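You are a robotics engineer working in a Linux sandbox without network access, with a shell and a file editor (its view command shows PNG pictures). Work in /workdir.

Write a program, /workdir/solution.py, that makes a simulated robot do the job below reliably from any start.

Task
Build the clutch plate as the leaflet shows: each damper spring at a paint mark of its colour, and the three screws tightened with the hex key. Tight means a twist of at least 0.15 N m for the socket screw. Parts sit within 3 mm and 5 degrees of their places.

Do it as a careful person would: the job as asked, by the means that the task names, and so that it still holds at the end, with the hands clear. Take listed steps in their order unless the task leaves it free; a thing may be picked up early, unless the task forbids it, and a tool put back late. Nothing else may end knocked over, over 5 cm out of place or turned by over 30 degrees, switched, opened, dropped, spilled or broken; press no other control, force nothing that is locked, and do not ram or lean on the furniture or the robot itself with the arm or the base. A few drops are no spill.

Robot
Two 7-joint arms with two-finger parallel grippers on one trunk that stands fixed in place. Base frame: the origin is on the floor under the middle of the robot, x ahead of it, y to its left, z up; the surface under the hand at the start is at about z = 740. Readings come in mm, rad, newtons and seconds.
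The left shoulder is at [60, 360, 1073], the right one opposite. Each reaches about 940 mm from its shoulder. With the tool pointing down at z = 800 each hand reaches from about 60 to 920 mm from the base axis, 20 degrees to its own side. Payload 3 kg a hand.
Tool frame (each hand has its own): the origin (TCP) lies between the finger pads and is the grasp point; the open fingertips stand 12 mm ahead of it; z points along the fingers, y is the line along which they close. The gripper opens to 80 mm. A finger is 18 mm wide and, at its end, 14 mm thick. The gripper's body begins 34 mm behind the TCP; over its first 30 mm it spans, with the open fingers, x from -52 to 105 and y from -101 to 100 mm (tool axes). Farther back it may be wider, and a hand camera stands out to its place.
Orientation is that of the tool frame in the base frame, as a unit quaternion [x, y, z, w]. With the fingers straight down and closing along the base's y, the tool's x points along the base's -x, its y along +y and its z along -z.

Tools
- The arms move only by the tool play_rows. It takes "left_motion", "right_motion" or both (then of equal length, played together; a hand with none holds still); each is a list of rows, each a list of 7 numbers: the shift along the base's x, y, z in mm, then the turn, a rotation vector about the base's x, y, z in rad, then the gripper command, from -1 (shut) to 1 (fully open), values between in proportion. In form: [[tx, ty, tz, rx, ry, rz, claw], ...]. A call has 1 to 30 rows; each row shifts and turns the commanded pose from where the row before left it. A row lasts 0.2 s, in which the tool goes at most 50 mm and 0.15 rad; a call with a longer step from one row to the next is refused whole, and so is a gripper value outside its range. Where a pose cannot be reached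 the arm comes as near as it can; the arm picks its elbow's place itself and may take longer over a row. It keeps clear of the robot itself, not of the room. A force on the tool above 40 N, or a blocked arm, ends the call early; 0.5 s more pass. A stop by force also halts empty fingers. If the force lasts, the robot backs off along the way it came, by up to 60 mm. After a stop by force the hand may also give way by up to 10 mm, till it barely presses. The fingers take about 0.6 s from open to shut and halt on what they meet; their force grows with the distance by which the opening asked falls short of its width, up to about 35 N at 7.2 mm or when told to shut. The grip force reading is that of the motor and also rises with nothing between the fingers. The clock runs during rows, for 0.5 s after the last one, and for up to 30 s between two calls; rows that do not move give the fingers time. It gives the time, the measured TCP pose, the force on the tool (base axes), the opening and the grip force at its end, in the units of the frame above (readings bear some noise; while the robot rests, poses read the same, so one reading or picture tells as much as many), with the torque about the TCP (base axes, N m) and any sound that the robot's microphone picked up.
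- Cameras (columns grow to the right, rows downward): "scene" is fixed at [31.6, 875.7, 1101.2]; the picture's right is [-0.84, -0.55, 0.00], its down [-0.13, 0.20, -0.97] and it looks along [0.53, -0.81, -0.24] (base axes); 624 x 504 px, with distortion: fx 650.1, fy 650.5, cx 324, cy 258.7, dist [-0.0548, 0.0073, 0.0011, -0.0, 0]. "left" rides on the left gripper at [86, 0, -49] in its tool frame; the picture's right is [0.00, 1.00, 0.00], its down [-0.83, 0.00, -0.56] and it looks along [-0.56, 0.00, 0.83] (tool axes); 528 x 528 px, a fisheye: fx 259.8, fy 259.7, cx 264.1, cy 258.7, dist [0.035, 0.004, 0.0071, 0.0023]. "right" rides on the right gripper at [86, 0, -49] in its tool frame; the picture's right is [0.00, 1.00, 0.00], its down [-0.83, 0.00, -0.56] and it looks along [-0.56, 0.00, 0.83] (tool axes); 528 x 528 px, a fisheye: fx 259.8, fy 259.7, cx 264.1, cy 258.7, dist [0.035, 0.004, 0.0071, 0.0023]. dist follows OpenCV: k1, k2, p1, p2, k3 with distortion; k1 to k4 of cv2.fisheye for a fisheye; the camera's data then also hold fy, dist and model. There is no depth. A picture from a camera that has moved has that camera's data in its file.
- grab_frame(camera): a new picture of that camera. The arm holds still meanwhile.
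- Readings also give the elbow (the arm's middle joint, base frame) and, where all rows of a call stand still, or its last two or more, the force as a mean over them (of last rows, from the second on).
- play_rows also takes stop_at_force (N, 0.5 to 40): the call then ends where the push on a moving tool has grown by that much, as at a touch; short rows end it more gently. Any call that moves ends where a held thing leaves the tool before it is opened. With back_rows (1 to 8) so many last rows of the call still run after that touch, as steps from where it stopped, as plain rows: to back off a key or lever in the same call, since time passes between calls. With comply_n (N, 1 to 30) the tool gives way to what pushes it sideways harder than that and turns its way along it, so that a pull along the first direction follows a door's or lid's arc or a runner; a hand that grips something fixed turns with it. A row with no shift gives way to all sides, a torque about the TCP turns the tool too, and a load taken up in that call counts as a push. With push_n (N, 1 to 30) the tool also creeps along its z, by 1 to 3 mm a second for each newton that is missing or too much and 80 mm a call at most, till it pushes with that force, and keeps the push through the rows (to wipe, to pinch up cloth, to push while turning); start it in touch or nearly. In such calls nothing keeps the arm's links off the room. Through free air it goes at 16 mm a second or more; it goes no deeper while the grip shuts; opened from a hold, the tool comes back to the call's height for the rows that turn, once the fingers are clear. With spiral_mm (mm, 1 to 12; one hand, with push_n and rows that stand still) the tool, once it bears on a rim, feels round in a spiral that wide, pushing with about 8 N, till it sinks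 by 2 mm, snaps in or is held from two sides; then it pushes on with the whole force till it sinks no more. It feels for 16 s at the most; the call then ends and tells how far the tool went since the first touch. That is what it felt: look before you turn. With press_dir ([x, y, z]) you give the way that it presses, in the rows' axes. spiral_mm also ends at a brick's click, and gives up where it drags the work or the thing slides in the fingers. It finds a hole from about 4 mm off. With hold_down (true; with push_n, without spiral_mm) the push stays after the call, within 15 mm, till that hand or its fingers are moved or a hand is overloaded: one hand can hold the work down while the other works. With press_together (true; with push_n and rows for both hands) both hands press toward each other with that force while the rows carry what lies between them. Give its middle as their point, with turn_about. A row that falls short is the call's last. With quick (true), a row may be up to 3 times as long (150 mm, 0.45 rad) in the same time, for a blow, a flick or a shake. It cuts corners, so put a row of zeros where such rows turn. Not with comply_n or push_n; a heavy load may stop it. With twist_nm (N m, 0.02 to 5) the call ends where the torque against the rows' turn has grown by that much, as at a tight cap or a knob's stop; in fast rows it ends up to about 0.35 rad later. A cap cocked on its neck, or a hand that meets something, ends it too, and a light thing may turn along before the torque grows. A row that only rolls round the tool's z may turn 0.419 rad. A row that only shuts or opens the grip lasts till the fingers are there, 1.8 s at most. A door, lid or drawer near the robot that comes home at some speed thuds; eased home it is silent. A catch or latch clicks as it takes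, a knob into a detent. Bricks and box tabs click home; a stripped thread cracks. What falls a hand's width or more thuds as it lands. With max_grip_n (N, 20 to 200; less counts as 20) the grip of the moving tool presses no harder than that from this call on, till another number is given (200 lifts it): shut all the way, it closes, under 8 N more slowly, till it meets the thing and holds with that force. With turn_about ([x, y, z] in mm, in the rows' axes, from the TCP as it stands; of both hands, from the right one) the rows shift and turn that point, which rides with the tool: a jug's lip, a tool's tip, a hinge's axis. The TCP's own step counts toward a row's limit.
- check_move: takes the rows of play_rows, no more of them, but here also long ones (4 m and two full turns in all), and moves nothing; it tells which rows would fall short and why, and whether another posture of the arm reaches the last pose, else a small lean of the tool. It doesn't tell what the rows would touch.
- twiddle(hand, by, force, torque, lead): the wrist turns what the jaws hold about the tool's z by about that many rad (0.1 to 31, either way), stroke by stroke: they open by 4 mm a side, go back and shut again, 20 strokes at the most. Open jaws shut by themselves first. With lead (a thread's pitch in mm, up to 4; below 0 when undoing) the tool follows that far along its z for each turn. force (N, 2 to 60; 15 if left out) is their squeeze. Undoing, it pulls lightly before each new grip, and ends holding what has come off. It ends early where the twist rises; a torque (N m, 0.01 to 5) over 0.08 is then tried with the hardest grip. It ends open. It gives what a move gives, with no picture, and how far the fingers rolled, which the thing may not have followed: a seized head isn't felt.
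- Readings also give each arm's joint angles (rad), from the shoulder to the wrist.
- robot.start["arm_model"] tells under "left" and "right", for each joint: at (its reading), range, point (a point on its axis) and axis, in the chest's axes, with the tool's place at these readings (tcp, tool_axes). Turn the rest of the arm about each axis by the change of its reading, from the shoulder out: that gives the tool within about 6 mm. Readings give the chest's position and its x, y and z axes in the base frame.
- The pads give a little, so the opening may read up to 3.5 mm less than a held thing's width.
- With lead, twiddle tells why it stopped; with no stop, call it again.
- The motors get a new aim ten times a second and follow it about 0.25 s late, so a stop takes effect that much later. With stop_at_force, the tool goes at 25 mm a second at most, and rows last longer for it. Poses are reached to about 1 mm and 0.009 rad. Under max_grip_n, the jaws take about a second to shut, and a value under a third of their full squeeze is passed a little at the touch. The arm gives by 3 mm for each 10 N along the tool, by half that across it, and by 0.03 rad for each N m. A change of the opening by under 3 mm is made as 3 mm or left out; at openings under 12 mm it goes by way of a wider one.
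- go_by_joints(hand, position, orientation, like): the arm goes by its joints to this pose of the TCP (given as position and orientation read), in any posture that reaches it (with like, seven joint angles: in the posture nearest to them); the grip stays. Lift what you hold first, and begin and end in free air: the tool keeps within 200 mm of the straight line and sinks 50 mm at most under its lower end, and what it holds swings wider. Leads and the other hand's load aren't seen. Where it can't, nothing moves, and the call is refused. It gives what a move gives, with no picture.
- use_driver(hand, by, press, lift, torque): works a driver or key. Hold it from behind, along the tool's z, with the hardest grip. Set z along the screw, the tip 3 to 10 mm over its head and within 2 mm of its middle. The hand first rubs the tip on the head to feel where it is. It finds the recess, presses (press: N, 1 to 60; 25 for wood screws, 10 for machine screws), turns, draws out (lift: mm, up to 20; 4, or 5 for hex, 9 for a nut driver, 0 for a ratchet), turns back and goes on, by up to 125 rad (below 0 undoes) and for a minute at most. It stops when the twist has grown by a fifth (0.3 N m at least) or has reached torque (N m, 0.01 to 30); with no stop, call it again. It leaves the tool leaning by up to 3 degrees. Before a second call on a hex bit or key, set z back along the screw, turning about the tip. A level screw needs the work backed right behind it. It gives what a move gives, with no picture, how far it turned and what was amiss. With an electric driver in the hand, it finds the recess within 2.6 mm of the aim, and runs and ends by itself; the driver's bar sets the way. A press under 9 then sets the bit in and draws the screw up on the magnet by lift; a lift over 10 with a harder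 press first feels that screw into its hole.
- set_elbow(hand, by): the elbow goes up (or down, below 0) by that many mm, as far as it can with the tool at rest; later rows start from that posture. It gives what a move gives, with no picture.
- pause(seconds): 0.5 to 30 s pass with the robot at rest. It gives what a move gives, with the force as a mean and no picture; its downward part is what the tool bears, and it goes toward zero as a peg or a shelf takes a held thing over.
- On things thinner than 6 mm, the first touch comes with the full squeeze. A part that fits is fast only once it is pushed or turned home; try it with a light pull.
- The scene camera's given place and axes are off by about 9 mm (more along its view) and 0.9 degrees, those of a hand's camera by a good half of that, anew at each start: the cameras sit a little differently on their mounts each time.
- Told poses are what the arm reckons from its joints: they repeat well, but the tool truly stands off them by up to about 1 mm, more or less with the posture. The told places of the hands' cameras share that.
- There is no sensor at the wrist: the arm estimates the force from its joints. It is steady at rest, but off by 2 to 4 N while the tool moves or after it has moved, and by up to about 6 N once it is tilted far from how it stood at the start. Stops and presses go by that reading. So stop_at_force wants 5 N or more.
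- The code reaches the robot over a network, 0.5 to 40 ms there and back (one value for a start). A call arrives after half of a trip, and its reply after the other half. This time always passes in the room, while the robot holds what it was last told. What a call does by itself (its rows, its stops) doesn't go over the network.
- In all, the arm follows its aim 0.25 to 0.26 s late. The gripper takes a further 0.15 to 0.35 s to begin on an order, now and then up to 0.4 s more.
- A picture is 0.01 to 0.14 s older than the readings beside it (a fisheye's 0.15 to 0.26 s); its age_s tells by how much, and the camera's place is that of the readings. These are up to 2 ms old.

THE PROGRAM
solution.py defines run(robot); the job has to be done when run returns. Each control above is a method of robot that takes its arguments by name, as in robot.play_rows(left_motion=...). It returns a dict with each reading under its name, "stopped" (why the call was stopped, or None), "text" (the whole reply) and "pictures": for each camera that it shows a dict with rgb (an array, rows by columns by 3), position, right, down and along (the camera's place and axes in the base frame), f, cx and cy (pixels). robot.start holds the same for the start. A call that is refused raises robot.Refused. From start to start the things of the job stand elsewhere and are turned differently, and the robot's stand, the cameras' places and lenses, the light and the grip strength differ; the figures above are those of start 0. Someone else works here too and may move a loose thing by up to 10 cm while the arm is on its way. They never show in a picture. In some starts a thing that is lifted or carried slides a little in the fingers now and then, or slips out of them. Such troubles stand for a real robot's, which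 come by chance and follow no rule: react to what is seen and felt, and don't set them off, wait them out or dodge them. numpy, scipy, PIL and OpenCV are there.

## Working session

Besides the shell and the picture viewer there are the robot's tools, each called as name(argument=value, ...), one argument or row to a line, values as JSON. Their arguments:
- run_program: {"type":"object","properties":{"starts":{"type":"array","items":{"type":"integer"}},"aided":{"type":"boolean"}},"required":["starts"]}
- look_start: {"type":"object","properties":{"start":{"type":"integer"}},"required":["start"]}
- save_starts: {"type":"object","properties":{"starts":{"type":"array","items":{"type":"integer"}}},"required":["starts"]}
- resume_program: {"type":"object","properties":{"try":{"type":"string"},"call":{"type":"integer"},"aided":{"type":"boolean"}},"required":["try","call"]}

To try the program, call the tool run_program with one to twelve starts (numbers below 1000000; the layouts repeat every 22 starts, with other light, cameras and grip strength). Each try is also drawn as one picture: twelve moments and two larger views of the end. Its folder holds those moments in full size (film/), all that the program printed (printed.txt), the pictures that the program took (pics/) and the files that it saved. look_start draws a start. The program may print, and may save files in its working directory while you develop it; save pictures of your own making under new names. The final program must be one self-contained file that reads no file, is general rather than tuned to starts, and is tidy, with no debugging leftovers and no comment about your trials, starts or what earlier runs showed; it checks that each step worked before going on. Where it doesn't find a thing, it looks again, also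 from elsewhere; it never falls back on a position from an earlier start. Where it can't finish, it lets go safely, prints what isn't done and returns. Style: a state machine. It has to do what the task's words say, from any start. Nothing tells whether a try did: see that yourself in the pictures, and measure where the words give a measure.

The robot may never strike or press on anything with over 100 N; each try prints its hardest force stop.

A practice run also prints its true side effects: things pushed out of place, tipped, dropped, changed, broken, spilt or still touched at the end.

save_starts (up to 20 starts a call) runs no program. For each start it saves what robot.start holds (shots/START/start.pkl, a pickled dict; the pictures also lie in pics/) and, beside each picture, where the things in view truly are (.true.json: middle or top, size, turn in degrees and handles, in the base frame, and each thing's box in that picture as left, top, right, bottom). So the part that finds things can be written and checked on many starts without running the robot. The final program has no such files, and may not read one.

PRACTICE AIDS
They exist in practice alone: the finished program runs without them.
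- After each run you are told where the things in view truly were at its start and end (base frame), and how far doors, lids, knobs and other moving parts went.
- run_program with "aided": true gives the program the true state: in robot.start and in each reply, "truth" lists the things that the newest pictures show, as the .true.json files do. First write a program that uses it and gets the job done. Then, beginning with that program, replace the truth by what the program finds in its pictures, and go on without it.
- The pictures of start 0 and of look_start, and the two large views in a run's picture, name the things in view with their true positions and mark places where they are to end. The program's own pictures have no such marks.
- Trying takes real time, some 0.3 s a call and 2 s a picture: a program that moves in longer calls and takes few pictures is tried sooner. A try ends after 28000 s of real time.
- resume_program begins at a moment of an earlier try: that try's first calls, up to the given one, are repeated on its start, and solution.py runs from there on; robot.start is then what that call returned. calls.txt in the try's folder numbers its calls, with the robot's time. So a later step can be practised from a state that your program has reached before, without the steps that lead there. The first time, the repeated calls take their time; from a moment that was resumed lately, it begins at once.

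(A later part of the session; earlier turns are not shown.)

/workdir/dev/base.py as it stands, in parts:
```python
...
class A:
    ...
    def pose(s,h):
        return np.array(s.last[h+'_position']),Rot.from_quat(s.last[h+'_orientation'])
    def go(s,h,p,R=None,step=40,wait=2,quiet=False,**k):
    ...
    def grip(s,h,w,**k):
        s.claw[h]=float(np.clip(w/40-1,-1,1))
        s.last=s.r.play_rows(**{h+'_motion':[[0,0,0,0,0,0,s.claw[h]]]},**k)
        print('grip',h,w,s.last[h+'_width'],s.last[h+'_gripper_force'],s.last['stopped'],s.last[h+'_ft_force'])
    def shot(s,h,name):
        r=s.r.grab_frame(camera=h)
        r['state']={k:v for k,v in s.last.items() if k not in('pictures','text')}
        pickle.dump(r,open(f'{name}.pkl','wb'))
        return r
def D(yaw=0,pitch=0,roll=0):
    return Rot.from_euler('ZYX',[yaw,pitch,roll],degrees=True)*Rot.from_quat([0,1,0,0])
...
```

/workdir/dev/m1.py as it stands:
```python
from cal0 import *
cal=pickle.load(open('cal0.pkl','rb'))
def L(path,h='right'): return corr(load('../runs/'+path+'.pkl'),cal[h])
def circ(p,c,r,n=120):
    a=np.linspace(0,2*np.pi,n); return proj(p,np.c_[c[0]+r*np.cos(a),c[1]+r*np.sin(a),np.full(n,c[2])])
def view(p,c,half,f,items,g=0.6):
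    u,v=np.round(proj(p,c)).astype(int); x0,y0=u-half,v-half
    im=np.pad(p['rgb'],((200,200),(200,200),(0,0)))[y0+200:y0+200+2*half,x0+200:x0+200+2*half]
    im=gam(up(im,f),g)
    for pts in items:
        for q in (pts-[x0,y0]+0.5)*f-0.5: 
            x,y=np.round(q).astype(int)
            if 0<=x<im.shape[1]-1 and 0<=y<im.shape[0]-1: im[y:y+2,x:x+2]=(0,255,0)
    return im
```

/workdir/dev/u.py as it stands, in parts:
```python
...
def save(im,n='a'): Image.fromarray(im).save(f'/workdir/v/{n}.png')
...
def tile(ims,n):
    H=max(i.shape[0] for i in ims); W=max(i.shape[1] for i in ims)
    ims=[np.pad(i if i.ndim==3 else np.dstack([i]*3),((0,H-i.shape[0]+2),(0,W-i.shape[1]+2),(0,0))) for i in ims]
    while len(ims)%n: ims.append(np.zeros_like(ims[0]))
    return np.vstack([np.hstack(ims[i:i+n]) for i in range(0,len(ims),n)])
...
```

View /workdir/v/a.png

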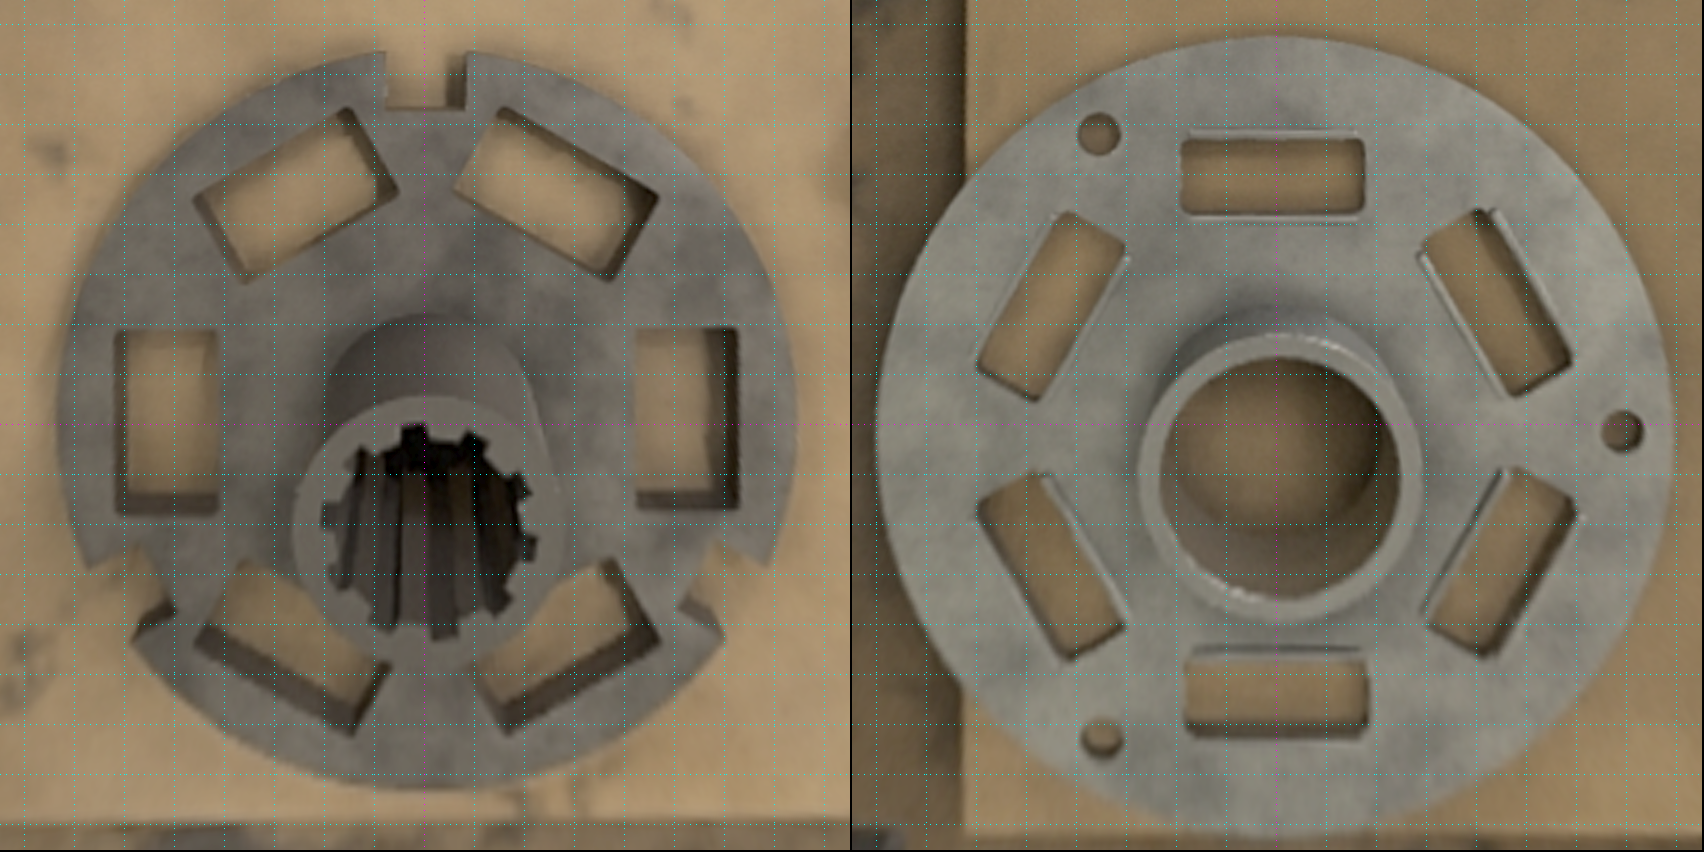

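View /workdir/v/b.png

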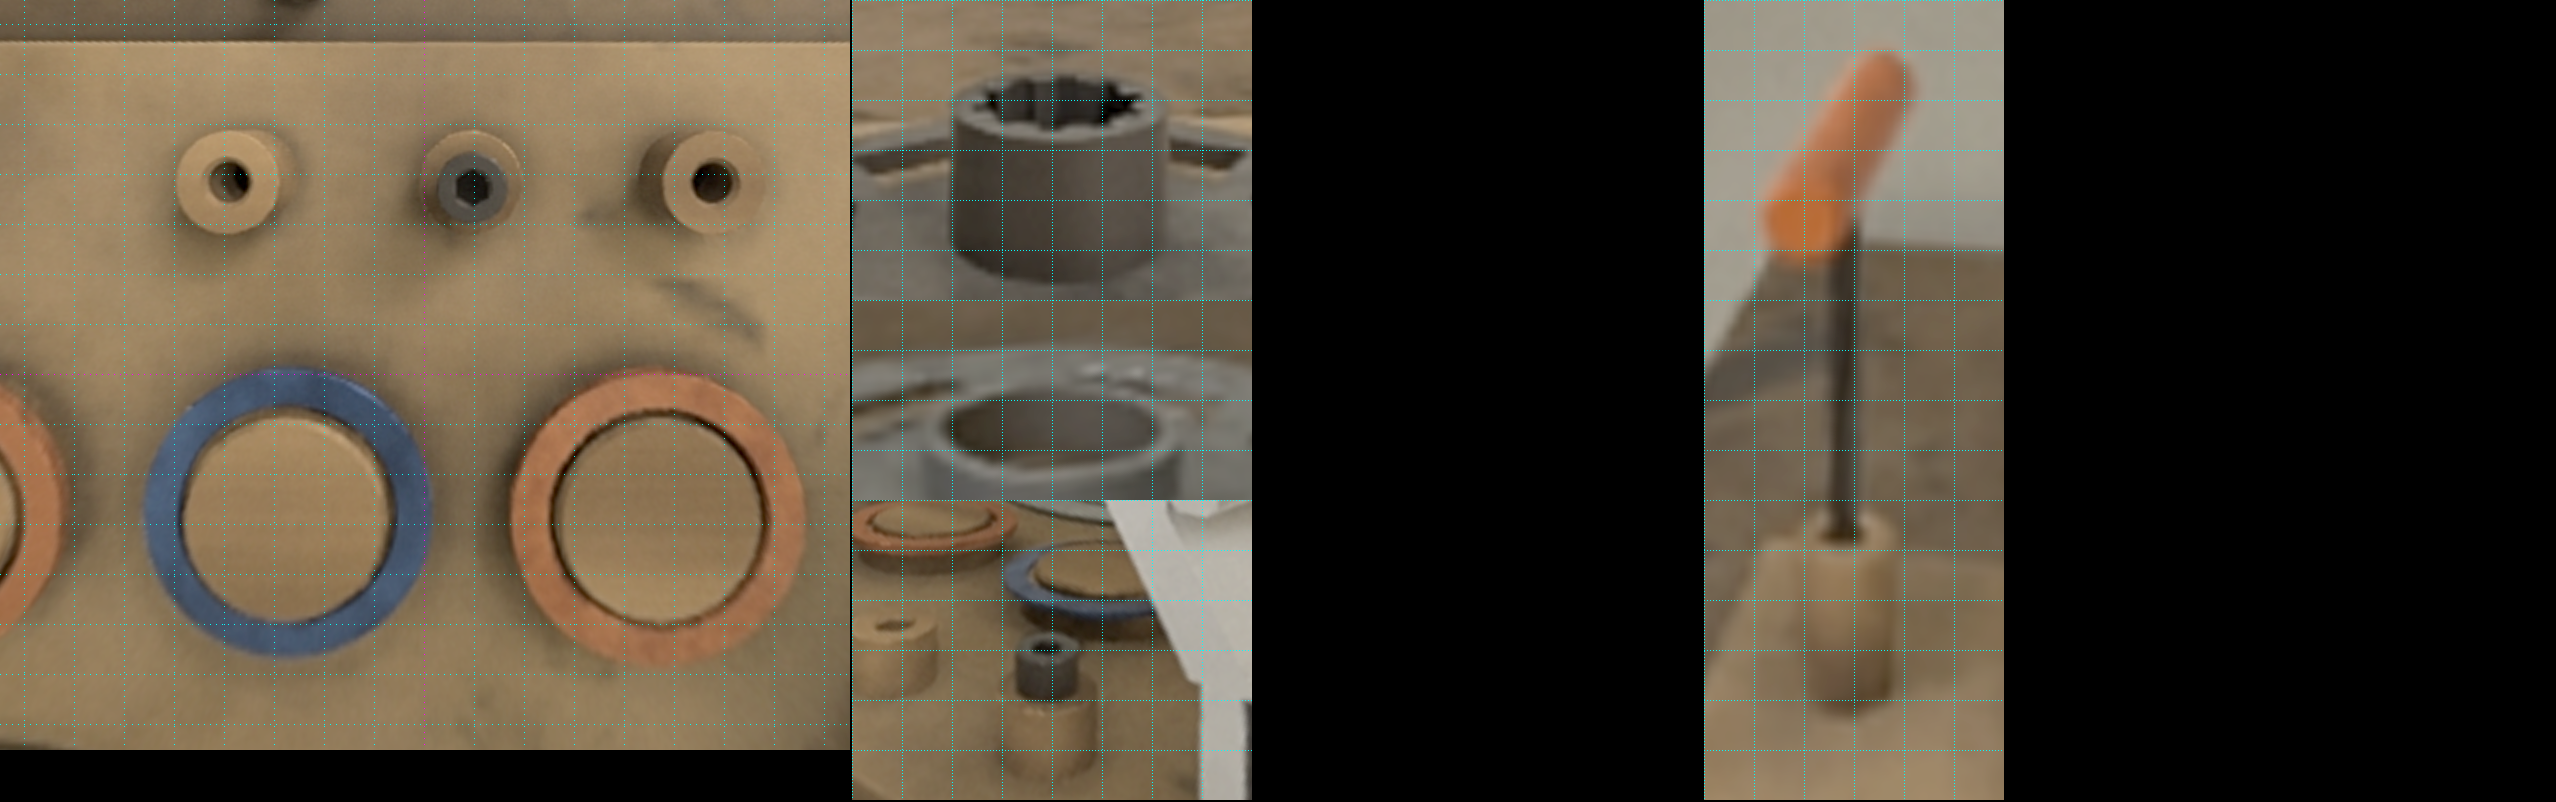

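```bash
cd /workdir; cat >> dev/base.py <<'EOF'
def fine(s,h,p,R=None,tol=0.3):
    p=np.array(p,float)
    if R is None: R=s.want[h]
    s.want=getattr(s,'want',{}); s.want[h]=R
    s.go(h,p,R,quiet=True)
    for i in range(4):
        e=s.pose(h); d=p-e[0]; w=(R*e[1].inv()).as_rotvec()
        if np.abs(d).max()<tol and np.abs(w).max()<0.004: break
        s.last=s.r.play_rows(**{h+'_motion':[list(map(float,[*d,*w,s.claw[h]]))]+[[0,0,0,0,0,0,s.claw[h]]]})
    e=s.pose(h); print('fine',h,p.round(1),i,(e[0]-p).round(1),(e[1]*R.inv()).as_rotvec().round(3))
A.fine=fine
def dz(s,h,d,step=3,**k):
    s.go(h,s.cmd[h][0]+[0,0,d],step=step,**k)
A.dz=dz
def truth(s,h,name,n):
    r=s.shot(h,n)
    print(n,[(t['centre'],t['yaw'],t['tilt'],t['foot_top_z']) for t in r.get('truth',[]) if name in t['name']])
A.truth=truth
EOF
cat dev/base.py > solution.py; cat >> solution.py <<'EOF'
def run(robot):
    a=A(robot)
    a.go('left',[480,400,1000],D())
    CR=np.array([546.2,69.6]); CL=np.array([545.6,70.0])
    h='right'
    a.go(h,[472.5,-120,900],D(90)); a.grip(h,70)
    a.fine(h,[472.5,-120,785],D(90)); a.shot(h,'w0')
    a.fine(h,[472.5,-120,770.5]); a.grip(h,0); a.shot(h,'w1')
    a.dz(h,15); a.dz(h,70,step=30); a.truth(h,'washer','w2')
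    a.go(h,[*CR,860]); a.fine(h,[*CR,798]); a.truth(h,'washer','w3')
    a.dz(h,-11,step=2); a.truth(h,'washer','w4')
    a.grip(h,68); a.dz(h,70,step=20); a.truth(h,'washer','w5')
    a.go(h,[500,-200,1000],D(60))
    h='left'
    a.go(h,[606.3,332,850],D(0)); a.grip(h,60); a.fine(h,[606.3,332,800],D(0)); a.shot(h,'h0')
    a.fine(h,[606.3,332,778]); a.grip(h,0); a.dz(h,15); a.dz(h,80,step=30); a.truth(h,'hub','h1')
    a.go(h,[*CL,875]); a.fine(h,[*CL,855]); a.truth(h,'hub','h2')
    a.dz(h,-32,step=2,stop_at_force=10); a.truth(h,'hub','h3')
    a.dz(h,-18,step=2,stop_at_force=10); a.truth(h,'hub','h4')
    a.grip(h,60); a.dz(h,70,step=20); a.truth(h,'hub','h5')
    # spring at 483,269 is crowded: use the yellow row for the test
    for k,(y,ang) in enumerate([(269,210),(337,90),(405,330)]):
        a.go(h,[420.3,y,880],D(-90)); a.grip(h,34)
        a.fine(h,[420.3,y,785],D(-90)); a.shot(h,f's{k}0')
        a.fine(h,[420.3,y,770]); a.grip(h,0); a.dz(h,15); a.dz(h,80,step=30); a.truth(h,'yellow',f's{k}1')
        yaw={210:-60,90:0,330:-120}[ang]
        p=CL+52*np.array([np.cos(np.radians(ang)),np.sin(np.radians(ang))])
        a.go(h,[*p,870],D(yaw)); a.fine(h,[*p,808],D(yaw)); a.truth(h,'yellow',f's{k}2')
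        a.dz(h,-10,step=1); a.truth(h,'yellow',f's{k}3')
        a.grip(h,26); a.dz(h,50,step=20); a.truth(h,'yellow',f's{k}4')
        a.dz(h,30,step=30)
EOF
```

```text
(no output)
```

run_program(
  starts=[0],
  aided=true,
)

```text
start 0: the program ran to its end; ended at 162 s after 149 calls; force stops 4, the hardest at 43 N; side effects: none; picture: runs/006_start0/film.png
truly, at the start (base frame, mm): splined hub middle [607.0, 332.0, 768.0], turned -90.0 degrees; damper cover middle [611.0, -266.0, 759.0], turned -179.0 degrees; friction washer middle [473.0, -120.0, 761.0], turned -90.0 degrees; friction washer middle [473.0, -270.0, 761.0], turned -90.0 degrees; blue preload ring middle [473.0, -195.0, 761.0], turned -90.0 degrees; red damper spring middle [560.0, 445.0, 762.0], turned -109.0 degrees; yellow damper spring middle [421.0, 405.0, 762.0], turned -90.0 degrees; red damper spring middle [472.0, 310.0, 762.0], turned -180.0 degrees; yellow damper spring middle [421.0, 337.0, 762.0], turned -90.0 degrees; red damper spring middle [483.0, 269.0, 762.0], turned -90.0 degrees; yellow damper spring middle [421.0, 269.0, 762.0], turned -90.0 degrees; socket screw middle [359.0, -36.0, 750.0], turned 148.0 degrees; socket screw middle [405.0, -158.0, 763.0], turned -90.0 degrees; socket screw middle [357.0, -198.0, 750.0], turned -165.0 degrees; long hex key middle [403.0, -280.0, 810.0], turned -90.0 degrees; clutch plate leaflet middle [836.0, 15.0, 873.0], turned -94.0 degrees
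truly, at the end (base frame, mm): splined hub middle [581.0, 313.0, 768.0], turned -87.0 degrees; damper cover middle [611.0, -266.0, 759.0], turned -179.0 degrees; friction washer middle [547.0, 71.0, 779.0], turned -90.0 degrees; friction washer middle [473.0, -270.0, 761.0], turned -90.0 degrees; blue preload ring middle [473.0, -195.0, 761.0], turned -90.0 degrees; red damper spring middle [560.0, 445.0, 762.0], turned -109.0 degrees; yellow damper spring middle [592.0, 44.0, 784.0], turned -119.0 degrees; red damper spring middle [472.0, 310.0, 762.0], turned -180.0 degrees; yellow damper spring middle [547.0, 122.0, 784.0], turned 0.0 degrees; red damper spring middle [483.0, 269.0, 762.0], turned -90.0 degrees; yellow damper spring middle [502.0, 45.0, 784.0], turned -60.0 degrees; socket screw middle [359.0, -36.0, 750.0], turned 148.0 degrees; socket screw middle [405.0, -158.0, 763.0], turned -90.0 degrees; socket screw middle [357.0, -198.0, 750.0], turned -165.0 degrees; lined clutch disc middle [547.0, 70.0, 788.0], turned -90.0 degrees; clutch job board middle [535.0, 70.0, 761.0], turned -90.0 degrees
21, [771.0, 797.0])]
left [545.6 122.  870. ] [-0.6  0.8  0.2] [0.002 0.004 0.002] None [1.3, 0.0, -0.5]
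fine left [545.6 122.  808. ] 3 [0.6 0.2 0.4] [0.002 0.004 0.   ]
s12 [([421.0, 405.0, 762.0], -90.0, 0, [752.0, 772.0]), ([547.0, 122.0, 800.0], 0.0, 0, [790.0, 810.0]), ([502.0, 45.0, 784.0], -60.0, 21, [771.0, 797.0])]
left [545.6 122.  798. ] [0.6 0.4 0.1] [0.002 0.004 0.   ] None [0.1, 0.2, -1.0]
s13 [([421.0, 405.0, 762.0], -90.0, 0, [752.0, 772.0]), ([547.0, 122.0, 790.0], 0.0, 0, [780.0, 800.0]), ([502.0, 45.0, 784.0], -60.0, 21, [771.0, 797.0])]
grip left 26 25.5 0.0 None [0.5, 1.6, -0.7]
left [545.6 122.  848. ] [-0.2  0.   0.3] [0.002 0.002 0.   ] None [1.8, 1.0, -2.3]
s14 [([421.0, 405.0, 762.0], -90.0, 0, [752.0, 772.0]), ([547.0, 122.0, 784.0], 0.0, 0, [774.0, 794.0]), ([502.0, 45.0, 784.0], -60.0, 21, [771.0, 797.0])]
left [545.6 122.  878. ] [0.3 0.2 0.3] [0.002 0.    0.   ] None [0.9, 1.0, -1.3]
left [420.3 405.  880. ] [0.  0.1 0.6] [-0.001  0.001 -0.   ] None [1.7, -0.4, -1.1]
grip left 34 33.7 0.1 None [1.2, -0.7, -1.5]
fine left [420.3 405.  785. ] 3 [0.3 0.8 0.2] [ 0.001 -0.004 -0.   ]
fine left [420.3 405.  770. ] 3 [0.1 0.2 0.7] [-0.004  0.001 -0.   ]
grip left 0 18.7 34.9 None [0.9, 0.2, -0.6]
left [420.3 405.  785. ] [ 0.6  0.3 -0.1] [-0.004  0.001 -0.   ] None [1.1, -0.2, -1.5]
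left [420.3 405.  865. ] [0.3 0.5 0.3] [-0.004  0.001 -0.   ] None [1.2, 0.1, -2.5]
s21 [([421.0, 405.0, 857.0], -90.0, 0, [847.0, 867.0]), ([547.0, 122.0, 784.0], 0.0, 0, [774.0, 794.0]), ([502.0, 45.0, 784.0], -60.0, 21, [771.0, 797.0])]
left [590.6  44.  870. ] [-0.1  0.   0.1] [0.005 0.003 0.   ] None [0.8, 1.3, -1.6]
fine left [590.6  44.  808. ] 3 [-0.8  0.   0.5] [ 0.006 -0.006 -0.009]
s22 [([590.0, 44.0, 800.0], -120.0, 1, [790.0, 810.0]), ([547.0, 122.0, 784.0], 0.0, 0, [774.0, 794.0]), ([502.0, 45.0, 784.0], -60.0, 21, [771.0, 797.0])]
left [590.6  44.  798. ] [-0.8  0.2  0.5] [ 0.006 -0.006 -0.007] None [1.3, -0.9, -0.1]
s23 [([590.0, 44.0, 790.0], -120.0, 1, [780.0, 800.0]), ([547.0, 122.0, 784.0], 0.0, 0, [774.0, 794.0]), ([502.0, 45.0, 784.0], -60.0, 21, [771.0, 797.0])]
grip left 26 25.2 0.2 None [4.7, -2.0, 0.5]
left [590.6  44.  848. ] [-0.2  0.4  0.6] [ 0.006 -0.006 -0.007] None [1.7, 0.9, -1.0]
s24 [([592.0, 44.0, 784.0], -119.0, 12, [772.0, 796.0]), ([547.0, 122.0, 784.0], 0.0, 0, [774.0, 794.0]), ([502.0, 45.0, 784.0], -60.0, 21, [771.0, 797.0])]
left [590.6  44.  878. ] [-0.7  0.6  0.2] [ 0.004 -0.007 -0.009] None [1.0, 0.6, -1.2]
```

```bash
cd /workdir; cat $(ls -d runs/*/ | tail -1)printed.txt | cut -c1-230 | head -62
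```

```text
left [ 480  400 1000] [-0.1 -0.1 -0.2] [0.    0.002 0.   ] None [1.0, -0.5, -0.5]
right [ 472.5 -120.   900. ] [ 0.1  0.5 -0.2] [0.    0.003 0.   ] None [0.9, 0.7, -1.3]
grip right 70 70.0 0.0 None [0.9, 0.6, -1.3]
fine right [ 472.5 -120.   785. ] 3 [ 0.  -1.1  0.3] [-0.001  0.001  0.   ]
fine right [ 472.5 -120.   770.5] 3 [-0.6 -0.3 -0.5] [ 0.011 -0.     0.   ]
grip right 0 57.1 34.8 None [-0.1, -0.1, -0.7]
right [ 472.5 -120.   785.5] [-0.2  0.  -0.3] [ 0.011 -0.     0.   ] None [0.1, 0.7, -1.7]
right [ 472.5 -120.   855.5] [-0.1 -0.7 -0.4] [ 0.011 -0.     0.   ] None [0.1, 0.6, -1.5]
w2 [([473.0, -120.0, 846.0], -90.0, 0, [845.0, 848.0]), ([473.0, -270.0, 761.0], -90.0, 0, [760.0, 763.0])]
right [546.2  69.6 860. ] [-0.3 -0.1  0. ] [ 0.006 -0.006  0.007] None [0.0, -0.1, -0.4]
fine right [546.2  69.6 798. ] 3 [ 0.1  0.8 -0.2] [0.001 0.004 0.007]
w3 [([547.0, 71.0, 789.0], -90.0, 1, [787.0, 791.0]), ([473.0, -270.0, 761.0], -90.0, 0, [760.0, 763.0])]
right [546.2  69.6 787. ] [0.1 0.4 2.8] [0.    0.003 0.007] None [-1.4, -0.2, 6.0]
w4 [([547.0, 71.0, 781.0], -90.0, 1, [779.0, 783.0]), ([473.0, -270.0, 761.0], -90.0, 0, [760.0, 763.0])]
grip right 68 68.2 0.1 None [0.0, 0.2, -0.5]
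right [546.2  69.6 857. ] [-0.1  0.1  0.1] [0.001 0.001 0.007] None [-0.3, 1.4, -2.0]
w5 [([547.0, 71.0, 779.0], -90.0, 0, [778.0, 781.0]), ([473.0, -270.0, 761.0], -90.0, 0, [760.0, 763.0])]
right [ 500 -200 1000] [-0.6  0.2  0.6] [ 0.001 -0.002  0.002] None [-1.2, 1.0, -2.1]
left [606.3 332.  850. ] [-0.5 -0.3 -0.5] [0.    0.002 0.   ] None [1.2, 0.7, -0.6]
grip left 60 60.0 0.0 None [1.3, 0.7, -0.5]
fine left [606.3 332.  800. ] 3 [ 0.7 -0.5 -0.8] [-0.006 -0.004  0.   ]
fine left [606.3 332.  778. ] 3 [ 4.4  0.5 16.4] [-0.034 -0.006 -0.008]
grip left 0 0.0 27.7 None [1.4, -2.1, 37.4]
left [607.5 331.4 811. ] [  1.   -0.9 -15. ] [ 0.012 -0.002  0.002] None [4.7, -1.8, 6.2]
left [607.5 331.4 891. ] [ -1.6   0.  -18.1] [0.014 0.002 0.   ] None [1.7, -0.2, -1.8]
h1 [([581.0, 313.0, 768.0], -87.0, 0, [752.0, 784.0])]
left [545.6  70.  875. ] [ -1.1  -0.2 -18.1] [0.014 0.002 0.   ] None [2.0, -0.4, 0.0]
fine left [545.6  70.  855. ] 3 [ 0.4 -0.1  0.1] [-0.006  0.     0.   ]
h2 [([581.0, 313.0, 768.0], -87.0, 0, [752.0, 784.0])]
left [545.6  70.  823. ] [ 0.1 -1.1 13. ] [-0.002  0.    -0.002] stopped in row 13 (left hand): the force on the tool changed by as much as was asked; the commanded pose now lies on the row's line, as far along as the tool got [1.
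h3 [([581.0, 313.0, 768.0], -87.0, 0, [752.0, 784.0])]
left [545.7  68.9 818. ] [-0.1 -0.1 18. ] [0. 0. 0.] stopped in row 4 (left hand): the force on the tool changed by as much as was asked; the commanded pose now lies on the row's line, as far along as the tool got [1.2, -0.3, -2.1
h4 [([581.0, 313.0, 768.0], -87.0, 0, [752.0, 784.0])]
grip left 60 59.5 0.1 None [1.2, -0.2, -1.8]
left [545.6  68.8 906. ] [0.2 1.2 0.2] [0.    0.    0.002] None [1.5, -0.6, -2.3]
h5 [([581.0, 313.0, 768.0], -87.0, 0, [752.0, 784.0])]
left [420.3 269.  880. ] [ 0.5  1.1 -0.1] [-0.003 -0.     0.006] None [1.2, -0.7, -1.1]
grip left 34 33.5 0.1 None [1.3, -0.9, -1.2]
fine left [420.3 269.  785. ] 3 [ 0.5  0.5 -0.2] [ 0.    -0.006  0.003]
fine left [420.3 269.  770. ] 3 [-0.3  0.   0.4] [ 0.    -0.006 -0.006]
grip left 0 18.7 35.3 None [0.5, -0.1, -0.3]
left [420.3 269.  785. ] [-0.6  0.3 -0.4] [ 0.    -0.006 -0.006] None [0.2, -0.4, -2.1]
left [420.3 269.  865. ] [-0.3 -0.1  0.4] [-0.     0.003 -0.006] None [2.4, -0.2, -1.1]
s01 [([421.0, 405.0, 762.0], -90.0, 0, [752.0, 772.0]), ([421.0, 337.0, 762.0], -90.0, 0, [752.0, 772.0]), ([420.0, 269.0, 857.0], -90.0, 1, [847.0, 867.0])]
left [500.6  44.  870. ] [ 0.1 -0.3 -0.1] [ 0.004  0.002 -0.004] None [1.1, 1.0, -0.1]
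fine left [500.6  44.  808. ] 0 [ 0.2 -0.3 -0.3] [ 0.     0.    -0.003]
s02 [([421.0, 405.0, 762.0], -90.0, 0, [752.0, 772.0]), ([421.0, 337.0, 762.0], -90.0, 0, [752.0, 772.0]), ([501.0, 44.0, 799.0], -60.0, 1, [789.0, 809.0])]
left [500.6  44.  798. ] [-0.1  0.4  0.2] [ 0.     0.    -0.003] None [2.1, 0.3, -1.0]
s03 [([421.0, 405.0, 762.0], -90.0, 0, [752.0, 772.0]), ([421.0, 337.0, 762.0], -90.0, 0, [752.0, 772.0]), ([501.0, 44.0, 790.0], -60.0, 1, [780.0, 800.0])]
grip left 26 25.7 0.1 None [2.2, 0.2, -0.5]
left [500.6  44.  848. ] [-0.1  0.2  0. ] [ 0.     0.    -0.003] None [2.4, -0.1, -1.2]
s04 [([421.0, 405.0, 762.0], -90.0, 0, [752.0, 772.0]), ([421.0, 337.0, 762.0], -90.0, 0, [752.0, 772.0]), ([502.0, 45.0, 784.0], -60.0, 21, [771.0, 797.0])]
left [500.6  44.  878. ] [0.1 0.7 0.1] [ 0.     0.    -0.003] None [1.0, 0.3, -1.4]
left [420.3 337.  880. ] [-0.2  0.  -0.5] [-0.     0.003 -0.007] None [0.3, 0.6, -0.6]
grip left 34 33.7 0.1 None [0.4, 0.7, -0.2]
fine left [420.3 337.  785. ] 3 [-0.3  0.  -0.1] [-0.007 -0.004 -0.007]
fine left [420.3 337.  770. ] 3 [0.4 0.6 0.3] [ 0.006 -0.006  0.001]
grip left 0 18.7 34.8 None [0.8, -0.7, -1.5]
left [420.3 337.  785. ] [-0.1  0.6 -0.3] [ 0.006 -0.006  0.001] None [1.9, -0.9, -3.7]
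left [420.3 337.  865. ] [ 0.   0.7 -0.3] [ 0.006 -0.006  0.001] None [1.0, -0.2, -1.4]
s11 [([421.0, 405.0, 762.0], -90.0, 0, [752.0, 772.0]), ([421.0, 337.0, 856.0], -90.0, 1, [846.0, 866.0]), ([502.0, 45.0, 784.0], -60.0, 21, [771.0, 797.0])]
left [545.6 122.  870. ] [-0.6  0.8  0.2] [0.002 0.004 0.002] None [1.3, 0.0, -0.5]
```

```bash
cd /workdir/dev; python3 -c "
from m1 import *
save(gam(tile([L('006_start0/'+n)['rgb'] for n in ['h0','w2','w3','s12','s13','s24']],3),0.8))
"
```

```text
(no output)
```

View /workdir/v/a.png

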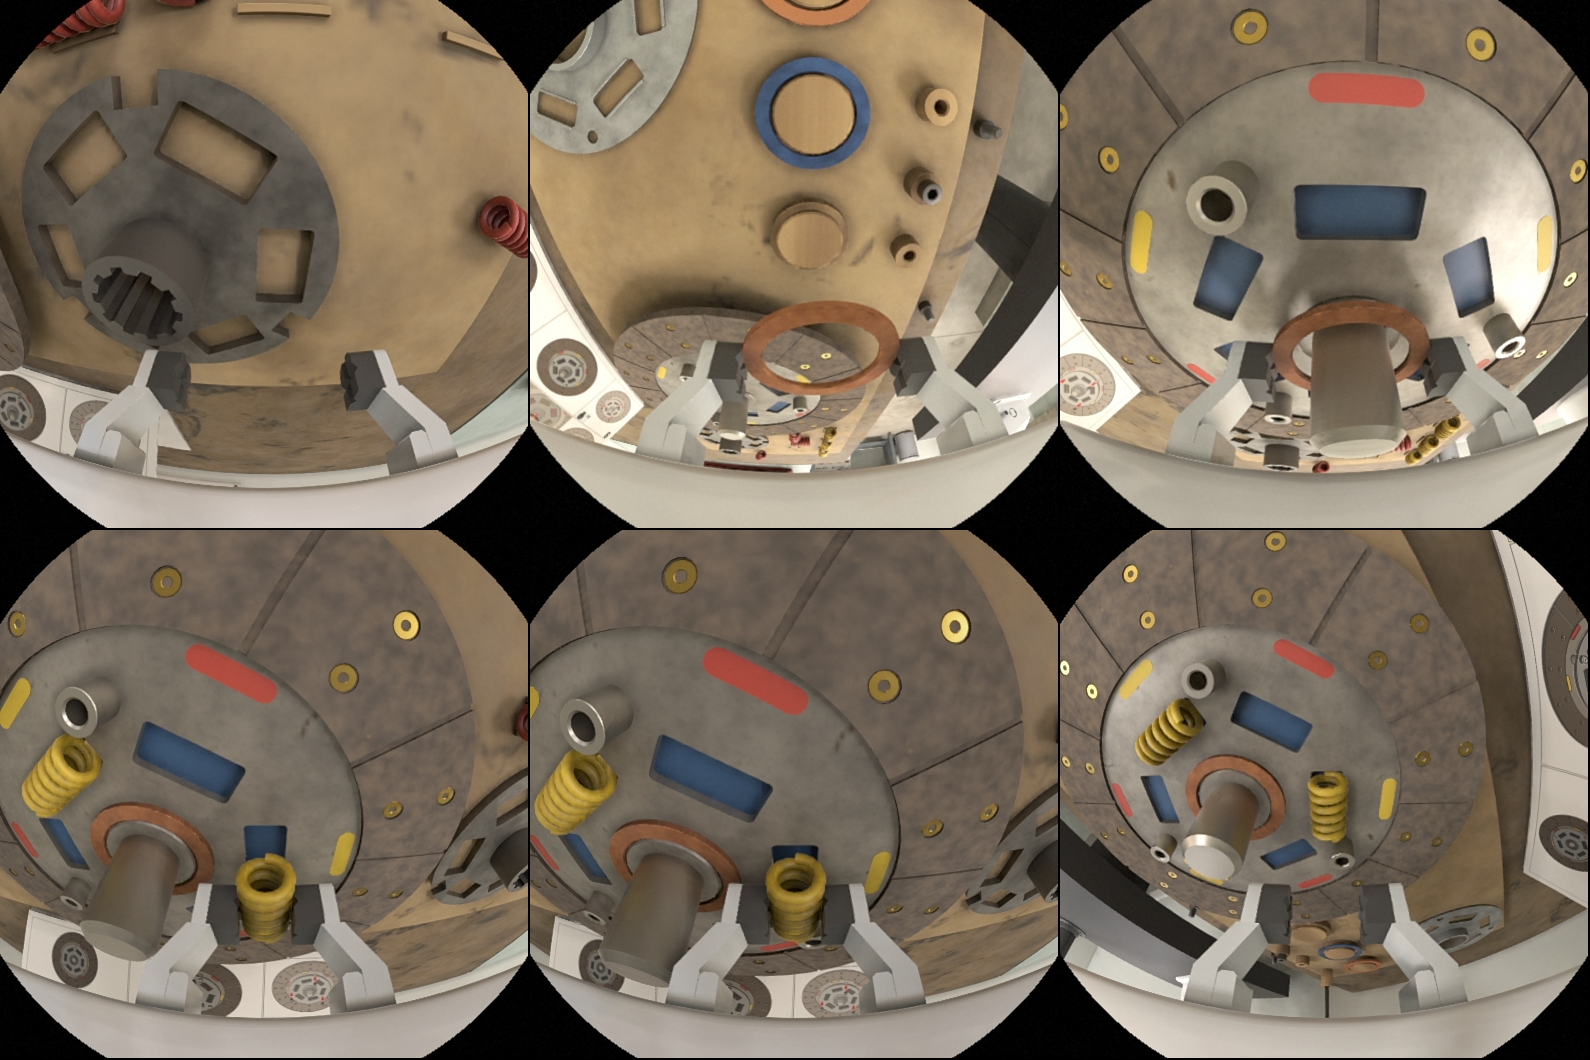

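```bash
cd /workdir; python3 - <<'EOF'
s=open('dev/base.py').read()
i=s.index('def fine'); j=s.index('A.fine=fine')
s=s[:i]+'''def fine(s,h,p,R=None,tol=0.3):
    p=np.array(p,float)
    if R is None: R=s.want[h]
    s.want=getattr(s,'want',{}); s.want[h]=R
    s.go(h,p,R,quiet=True,wait=3)
    log=[]
    for i in range(5):
        e=s.pose(h); d=p-e[0]; w=(R*e[1].inv()).as_rotvec(); log.append(d[:2].round(1).tolist())
        if np.abs(d[:2]).max()<tol or np.abs(d).max()>4: break
        d[2]=0
        s.last=s.r.play_rows(**{h+'_motion':[list(map(float,[*(0.6*d),0,0,0,s.claw[h]]))]+[[0,0,0,0,0,0,s.claw[h]]]*2})
    e=s.pose(h); print('fine',h,p.round(1),log,(e[0]-p).round(1),(e[1]*R.inv()).as_rotvec().round(3))
def joints(s,h,p,R,**k):
    s.last=s.r.go_by_joints(hand=h,position=list(map(float,p)),orientation=list(map(float,R.as_quat())),**k)
    s.cmd[h]=(np.array(p,float),R); e=s.pose(h)
    print('joints',h,np.round(p,1),(e[0]-p).round(1),(e[1]*R.inv()).as_rotvec().round(3),s.last[h+'_joint angles'],s.last[h+'_elbow'],s.last['stopped'])
A.joints=joints
def call(s,h,f,**k):
    s.last=getattr(s.r,f)(**k); s.cmd[h]=s.pose(h)
    print(f,[l for l in s.last['text'].split('\\n') if not l.startswith(('left' if h=='right' else 'right','chest',h+'_joint',h+'_elbow'))], [k for k in s.last if not k.startswith(('left','right','chest'))])
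A.call=call
'''+s[j:]
open('dev/base.py','w').write(s)
EOF
cat dev/base.py > solution.py; cat >> solution.py <<'EOF'
def run(robot):
    a=A(robot)
    a.joints('left',[480,400,1000],D())
    CR=np.array([546.2,69.6]); CL=np.array([545.6,70.0])
    h='right'
    def ring(p,yaw,zrel,n,name,yaw2):
        a.joints(h,[*p,930],D(yaw)); a.grip(h,62)
        a.fine(h,[*p,785],D(yaw)); a.shot(h,n+'0')
        a.go(h,[*p,770.5],step=5); a.grip(h,0)
        a.dz(h,15); a.dz(h,140,step=30); a.truth(h,name,n+'2')
        a.joints(h,[*CR,900],D(yaw2)); a.fine(h,[*CR,zrel[0]],D(yaw2)); a.truth(h,name,n+'3')
        a.dz(h,zrel[1]-zrel[0],step=2,stop_at_force=8); a.truth(h,name,n+'4')
        a.grip(h,62); a.dz(h,70,step=20); a.truth(h,name,n+'5')
    ring([472.3,-270.3],170,(795,789),'w','washer',90)
    a.joints(h,[500,-200,1000],D(60))
    h='left'
    a.joints(h,[580,313,850],D(3)); a.grip(h,60); a.truth(h,'hub','h0')
    r=a.shot(h,'h00'); t=[t for t in r['truth'] if 'hub' in t['name']][0]; p=np.array(t['centre'][:2])+[-0.9,0]; yw=t['yaw']+90
    a.fine(h,[*p,800],D(yw)); a.truth(h,'hub','h0')
    a.go(h,[*p,778],step=5); a.grip(h,0); a.dz(h,15); a.dz(h,80,step=30); a.truth(h,'hub','h1')
    a.joints(h,[*CL,875],D(0)); a.fine(h,[*CL,855],D(0)); a.truth(h,'hub','h2')
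    a.dz(h,-32,step=2,stop_at_force=10); a.truth(h,'hub','h3')
    a.dz(h,-18,step=2,stop_at_force=10); a.truth(h,'hub','h4')
    a.grip(h,60); a.dz(h,70,step=20); a.truth(h,'hub','h5')
    for k,(x,y,gy,ang,yaw) in enumerate([(483,269,-90,150,-120),(472,310,0,270,0),(560,445,-109,30,-60),(421,269,-90,210,-60),(421,337,-90,90,0),(421,405,-90,330,-120)]):
        x-=0.7
        a.joints(h,[x,y,880],D(gy)); a.grip(h,34)
        a.fine(h,[x,y,785],D(gy)); a.shot(h,f's{k}0')
        a.go(h,[x,y,771],step=5); a.grip(h,0); a.dz(h,15); a.dz(h,80,step=30); a.shot(h,f's{k}1')
        p=CL+52*np.array([np.cos(np.radians(ang)),np.sin(np.radians(ang))])
        a.joints(h,[*p,870],D(yaw)); a.fine(h,[*p,809],D(yaw)); a.shot(h,f's{k}2')
        a.dz(h,-9.5,step=1); a.shot(h,f's{k}3')
        a.grip(h,25); a.dz(h,50,step=20); a.truth(h,'red' if k<3 else 'yellow',f's{k}4')
        a.dz(h,30,step=30)
    a.joints('left',[480,400,1000],D())
    h='right'
    ring([472.3,-120.3],90,(826,800),'x','washer',90)
    ring([472.3,-195.3],90,(826,802),'b','ring',90)
    a.joints(h,[610.3,-266.3,850],D(31)); a.grip(h,70); a.truth(h,'cover','c0')
    a.fine(h,[610.3,-266.3,785],D(31)); a.truth(h,'cover','c1')
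    a.go(h,[610.3,-266.3,768],step=5); a.grip(h,0); a.dz(h,15); a.dz(h,100,step=30); a.truth(h,'cover','c2')
    a.joints(h,[*CR,875],D(0)); a.fine(h,[*CR,835],D(0)); a.truth(h,'cover','c3')
    a.dz(h,-30,step=2,stop_at_force=10); a.truth(h,'cover','c4')
    a.grip(h,70); a.dz(h,70,step=20); a.truth(h,'','c5')
EOF
```

```text
(no output)
```

run_program(
  starts=[0],
  aided=true,
)

```text
start 0: the program ran to its end; ended at 293 s after 238 calls; force stops 1, the hardest at 40 N; side effects: pressed on wallx- with the arm or base; picture: runs/007_start0/film.png
truly, at the start (base frame, mm): splined hub middle [607.0, 332.0, 768.0], turned -90.0 degrees; damper cover middle [611.0, -266.0, 759.0], turned -179.0 degrees; friction washer middle [473.0, -120.0, 761.0], turned -90.0 degrees; friction washer middle [473.0, -270.0, 761.0], turned -90.0 degrees; blue preload ring middle [473.0, -195.0, 761.0], turned -90.0 degrees; red damper spring middle [560.0, 445.0, 762.0], turned -109.0 degrees; yellow damper spring middle [421.0, 405.0, 762.0], turned -90.0 degrees; red damper spring middle [472.0, 310.0, 762.0], turned -180.0 degrees; yellow damper spring middle [421.0, 337.0, 762.0], turned -90.0 degrees; red damper spring middle [483.0, 269.0, 762.0], turned -90.0 degrees; yellow damper spring middle [421.0, 269.0, 762.0], turned -90.0 degrees; socket screw middle [359.0, -36.0, 750.0], turned 148.0 degrees; socket screw middle [405.0, -158.0, 763.0], turned -90.0 degrees; socket screw middle [357.0, -198.0, 750.0], turned -165.0 degrees; long hex key middle [403.0, -280.0, 810.0], turned -90.0 degrees; clutch plate leaflet middle [836.0, 15.0, 873.0], turned -94.0 degrees
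truly, at the end (base frame, mm): splined hub middle [547.0, 70.0, 797.0], turned -90.0 degrees; damper cover middle [548.0, 70.0, 799.0], turned 150.0 degrees; friction washer middle [546.0, 70.0, 788.0], turned -90.0 degrees; friction washer middle [473.0, -270.0, 761.0], turned -90.0 degrees; blue preload ring middle [546.0, 70.0, 790.0], turned -90.0 degrees; red damper spring middle [593.0, 96.0, 784.0], turned -60.0 degrees; yellow damper spring middle [592.0, 44.0, 784.0], turned -121.0 degrees; red damper spring middle [547.0, 18.0, 784.0], turned 180.0 degrees; yellow damper spring middle [547.0, 122.0, 784.0], turned 0.0 degrees; red damper spring middle [502.0, 96.0, 784.0], turned -121.0 degrees; yellow damper spring middle [502.0, 44.0, 784.0], turned -59.0 degrees; socket screw middle [359.0, -36.0, 750.0], turned 148.0 degrees; socket screw middle [405.0, -158.0, 763.0], turned -90.0 degrees; socket screw middle [357.0, -198.0, 750.0], turned -165.0 degrees; lined clutch disc middle [547.0, 70.0, 788.0], turned -90.0 degrees; clutch job board middle [535.0, 70.0, 761.0], turned -90.0 degrees
 794.0]), ([592.0, 44.0, 784.0], -121.0, 0, [774.0, 794.0]), ([546.0, 18.0, 784.0], 180.0, 0, [774.0, 794.0]), ([547.0, 122.0, 784.0], 0.0, 0, [774.0, 794.0]), ([502.0, 96.0, 784.0], -121.0, 0, [774.0, 794.0]), ([502.0, 45.0, 784.0], -59.0, 23, [771.0, 797.0])]
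joints right [ 610.3 -266.3  850. ] [-0.2  1.2  0. ] [ 0.002 -0.001  0.006] [0.374, 0.387, -0.195, 2.19, 0.138, 0.574, -0.471] [246.9, -304.0, 1335.0] None
grip right 70 70.2 0.0 None [0.2, 1.0, -0.6]
c0 [([611.0, -266.0, 759.0], -179.0, 0, [752.0, 766.0])]
fine right [ 610.3 -266.3  785. ] [[-0.3, 0.2], [-0.3, 0.2], [-0.2, 0.2]] [ 0.2 -0.2 -0.1] [ 0.002 -0.001 -0.003]
c1 [([611.0, -266.0, 759.0], -179.0, 0, [752.0, 766.0])]
right [ 610.3 -266.3  768. ] [-0.5  0.6  0.3] [ 0.002 -0.001 -0.003] None [-0.5, 0.9, -0.3]
grip right 0 51.9 35.6 None [-1.8, -0.1, 0.6]
right [ 610.3 -266.3  783. ] [-0.2 -0.1  0.4] [ 0.     0.    -0.003] None [-0.5, 0.2, -6.2]
right [ 610.3 -266.3  883. ] [-0.7  0.   0. ] [ 0.002  0.001 -0.003] None [-1.6, 0.8, -4.4]
c2 [([610.0, -266.0, 874.0], -180.0, 0, [867.0, 881.0])]
joints right [546.2  69.6 875. ] [-0.1  0.5  0.1] [-0.002  0.     0.008] [1.243, 0.637, -0.574, 1.808, 0.449, 0.833, 0.44] [181.1, -144.0, 1285.9] None
fine right [546.2  69.6 835. ] [[0.3, -0.1], [0.3, 0.0], [0.3, 0.0], [-0.7, -0.5], [0.4, 0.0]] [-0.4 -0.1  0.3] [-0.002  0.    -0.002]
c3 [([547.0, 70.0, 826.0], 150.0, 0, [819.0, 833.0])]
right [546.2  69.6 805. ] [0.4 0.2 3.3] [-0.002 -0.002  0.   ] None [-2.4, 0.3, 3.5]
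c4 [([548.0, 70.0, 799.0], 150.0, 0, [792.0, 806.0])]
grip right 70 69.9 0.2 None [-0.5, 1.1, -0.3]
right [546.2  69.6 875. ] [0.  0.  0.1] [-0.002  0.     0.   ] None [-0.7, 0.4, -1.1]
c5 [([547.0, 70.0, 797.0], -90.0, 0, [781.0, 813.0]), ([548.0, 70.0, 799.0], 150.0, 0, [792.0, 806.0]), ([546.0, 70.0, 788.0], -90.0, 0, [787.0, 790.0]), ([473.0, -270.0, 761.0], -90.0, 0, [760.0, 763.0]), ([546.0, 70.0, 790.0], -90.0, 0, [790.0, 791.0]), ([593.0, 96.0, 784.0], -60.0, 0, [774.0, 794.0]), ([592.0, 44.0, 784.0], -121.0, 0, [774.0, 794.0]), ([547.0, 18.0, 784.0], 180.0, 0, [774.0, 794.0]), ([547.0, 122.0, 784.0], 0.0, 0, [774.0, 794.0]), ([502.0, 96.0, 784.0], -121.0, 0, [774.0, 794.0]), ([502.0, 44.0, 784.0], -59.0, 23, [771.0, 797.0]), ([359.0, -36.0, 750.0], 148.0, 180, [740.0, 760.0]), ([405.0, -158.0, 763.0], -90.0, 0, [753.0, 773.0]), ([357.0, -198.0, 750.0], -165.0, 180, [740.0, 760.0]), ([547.0, 70.0, 788.0], -90.0, 0, [752.0, 824.0]), ([535.0, 70.0, 761.0], -90.0, 0, [740.0, 782.0])]
```

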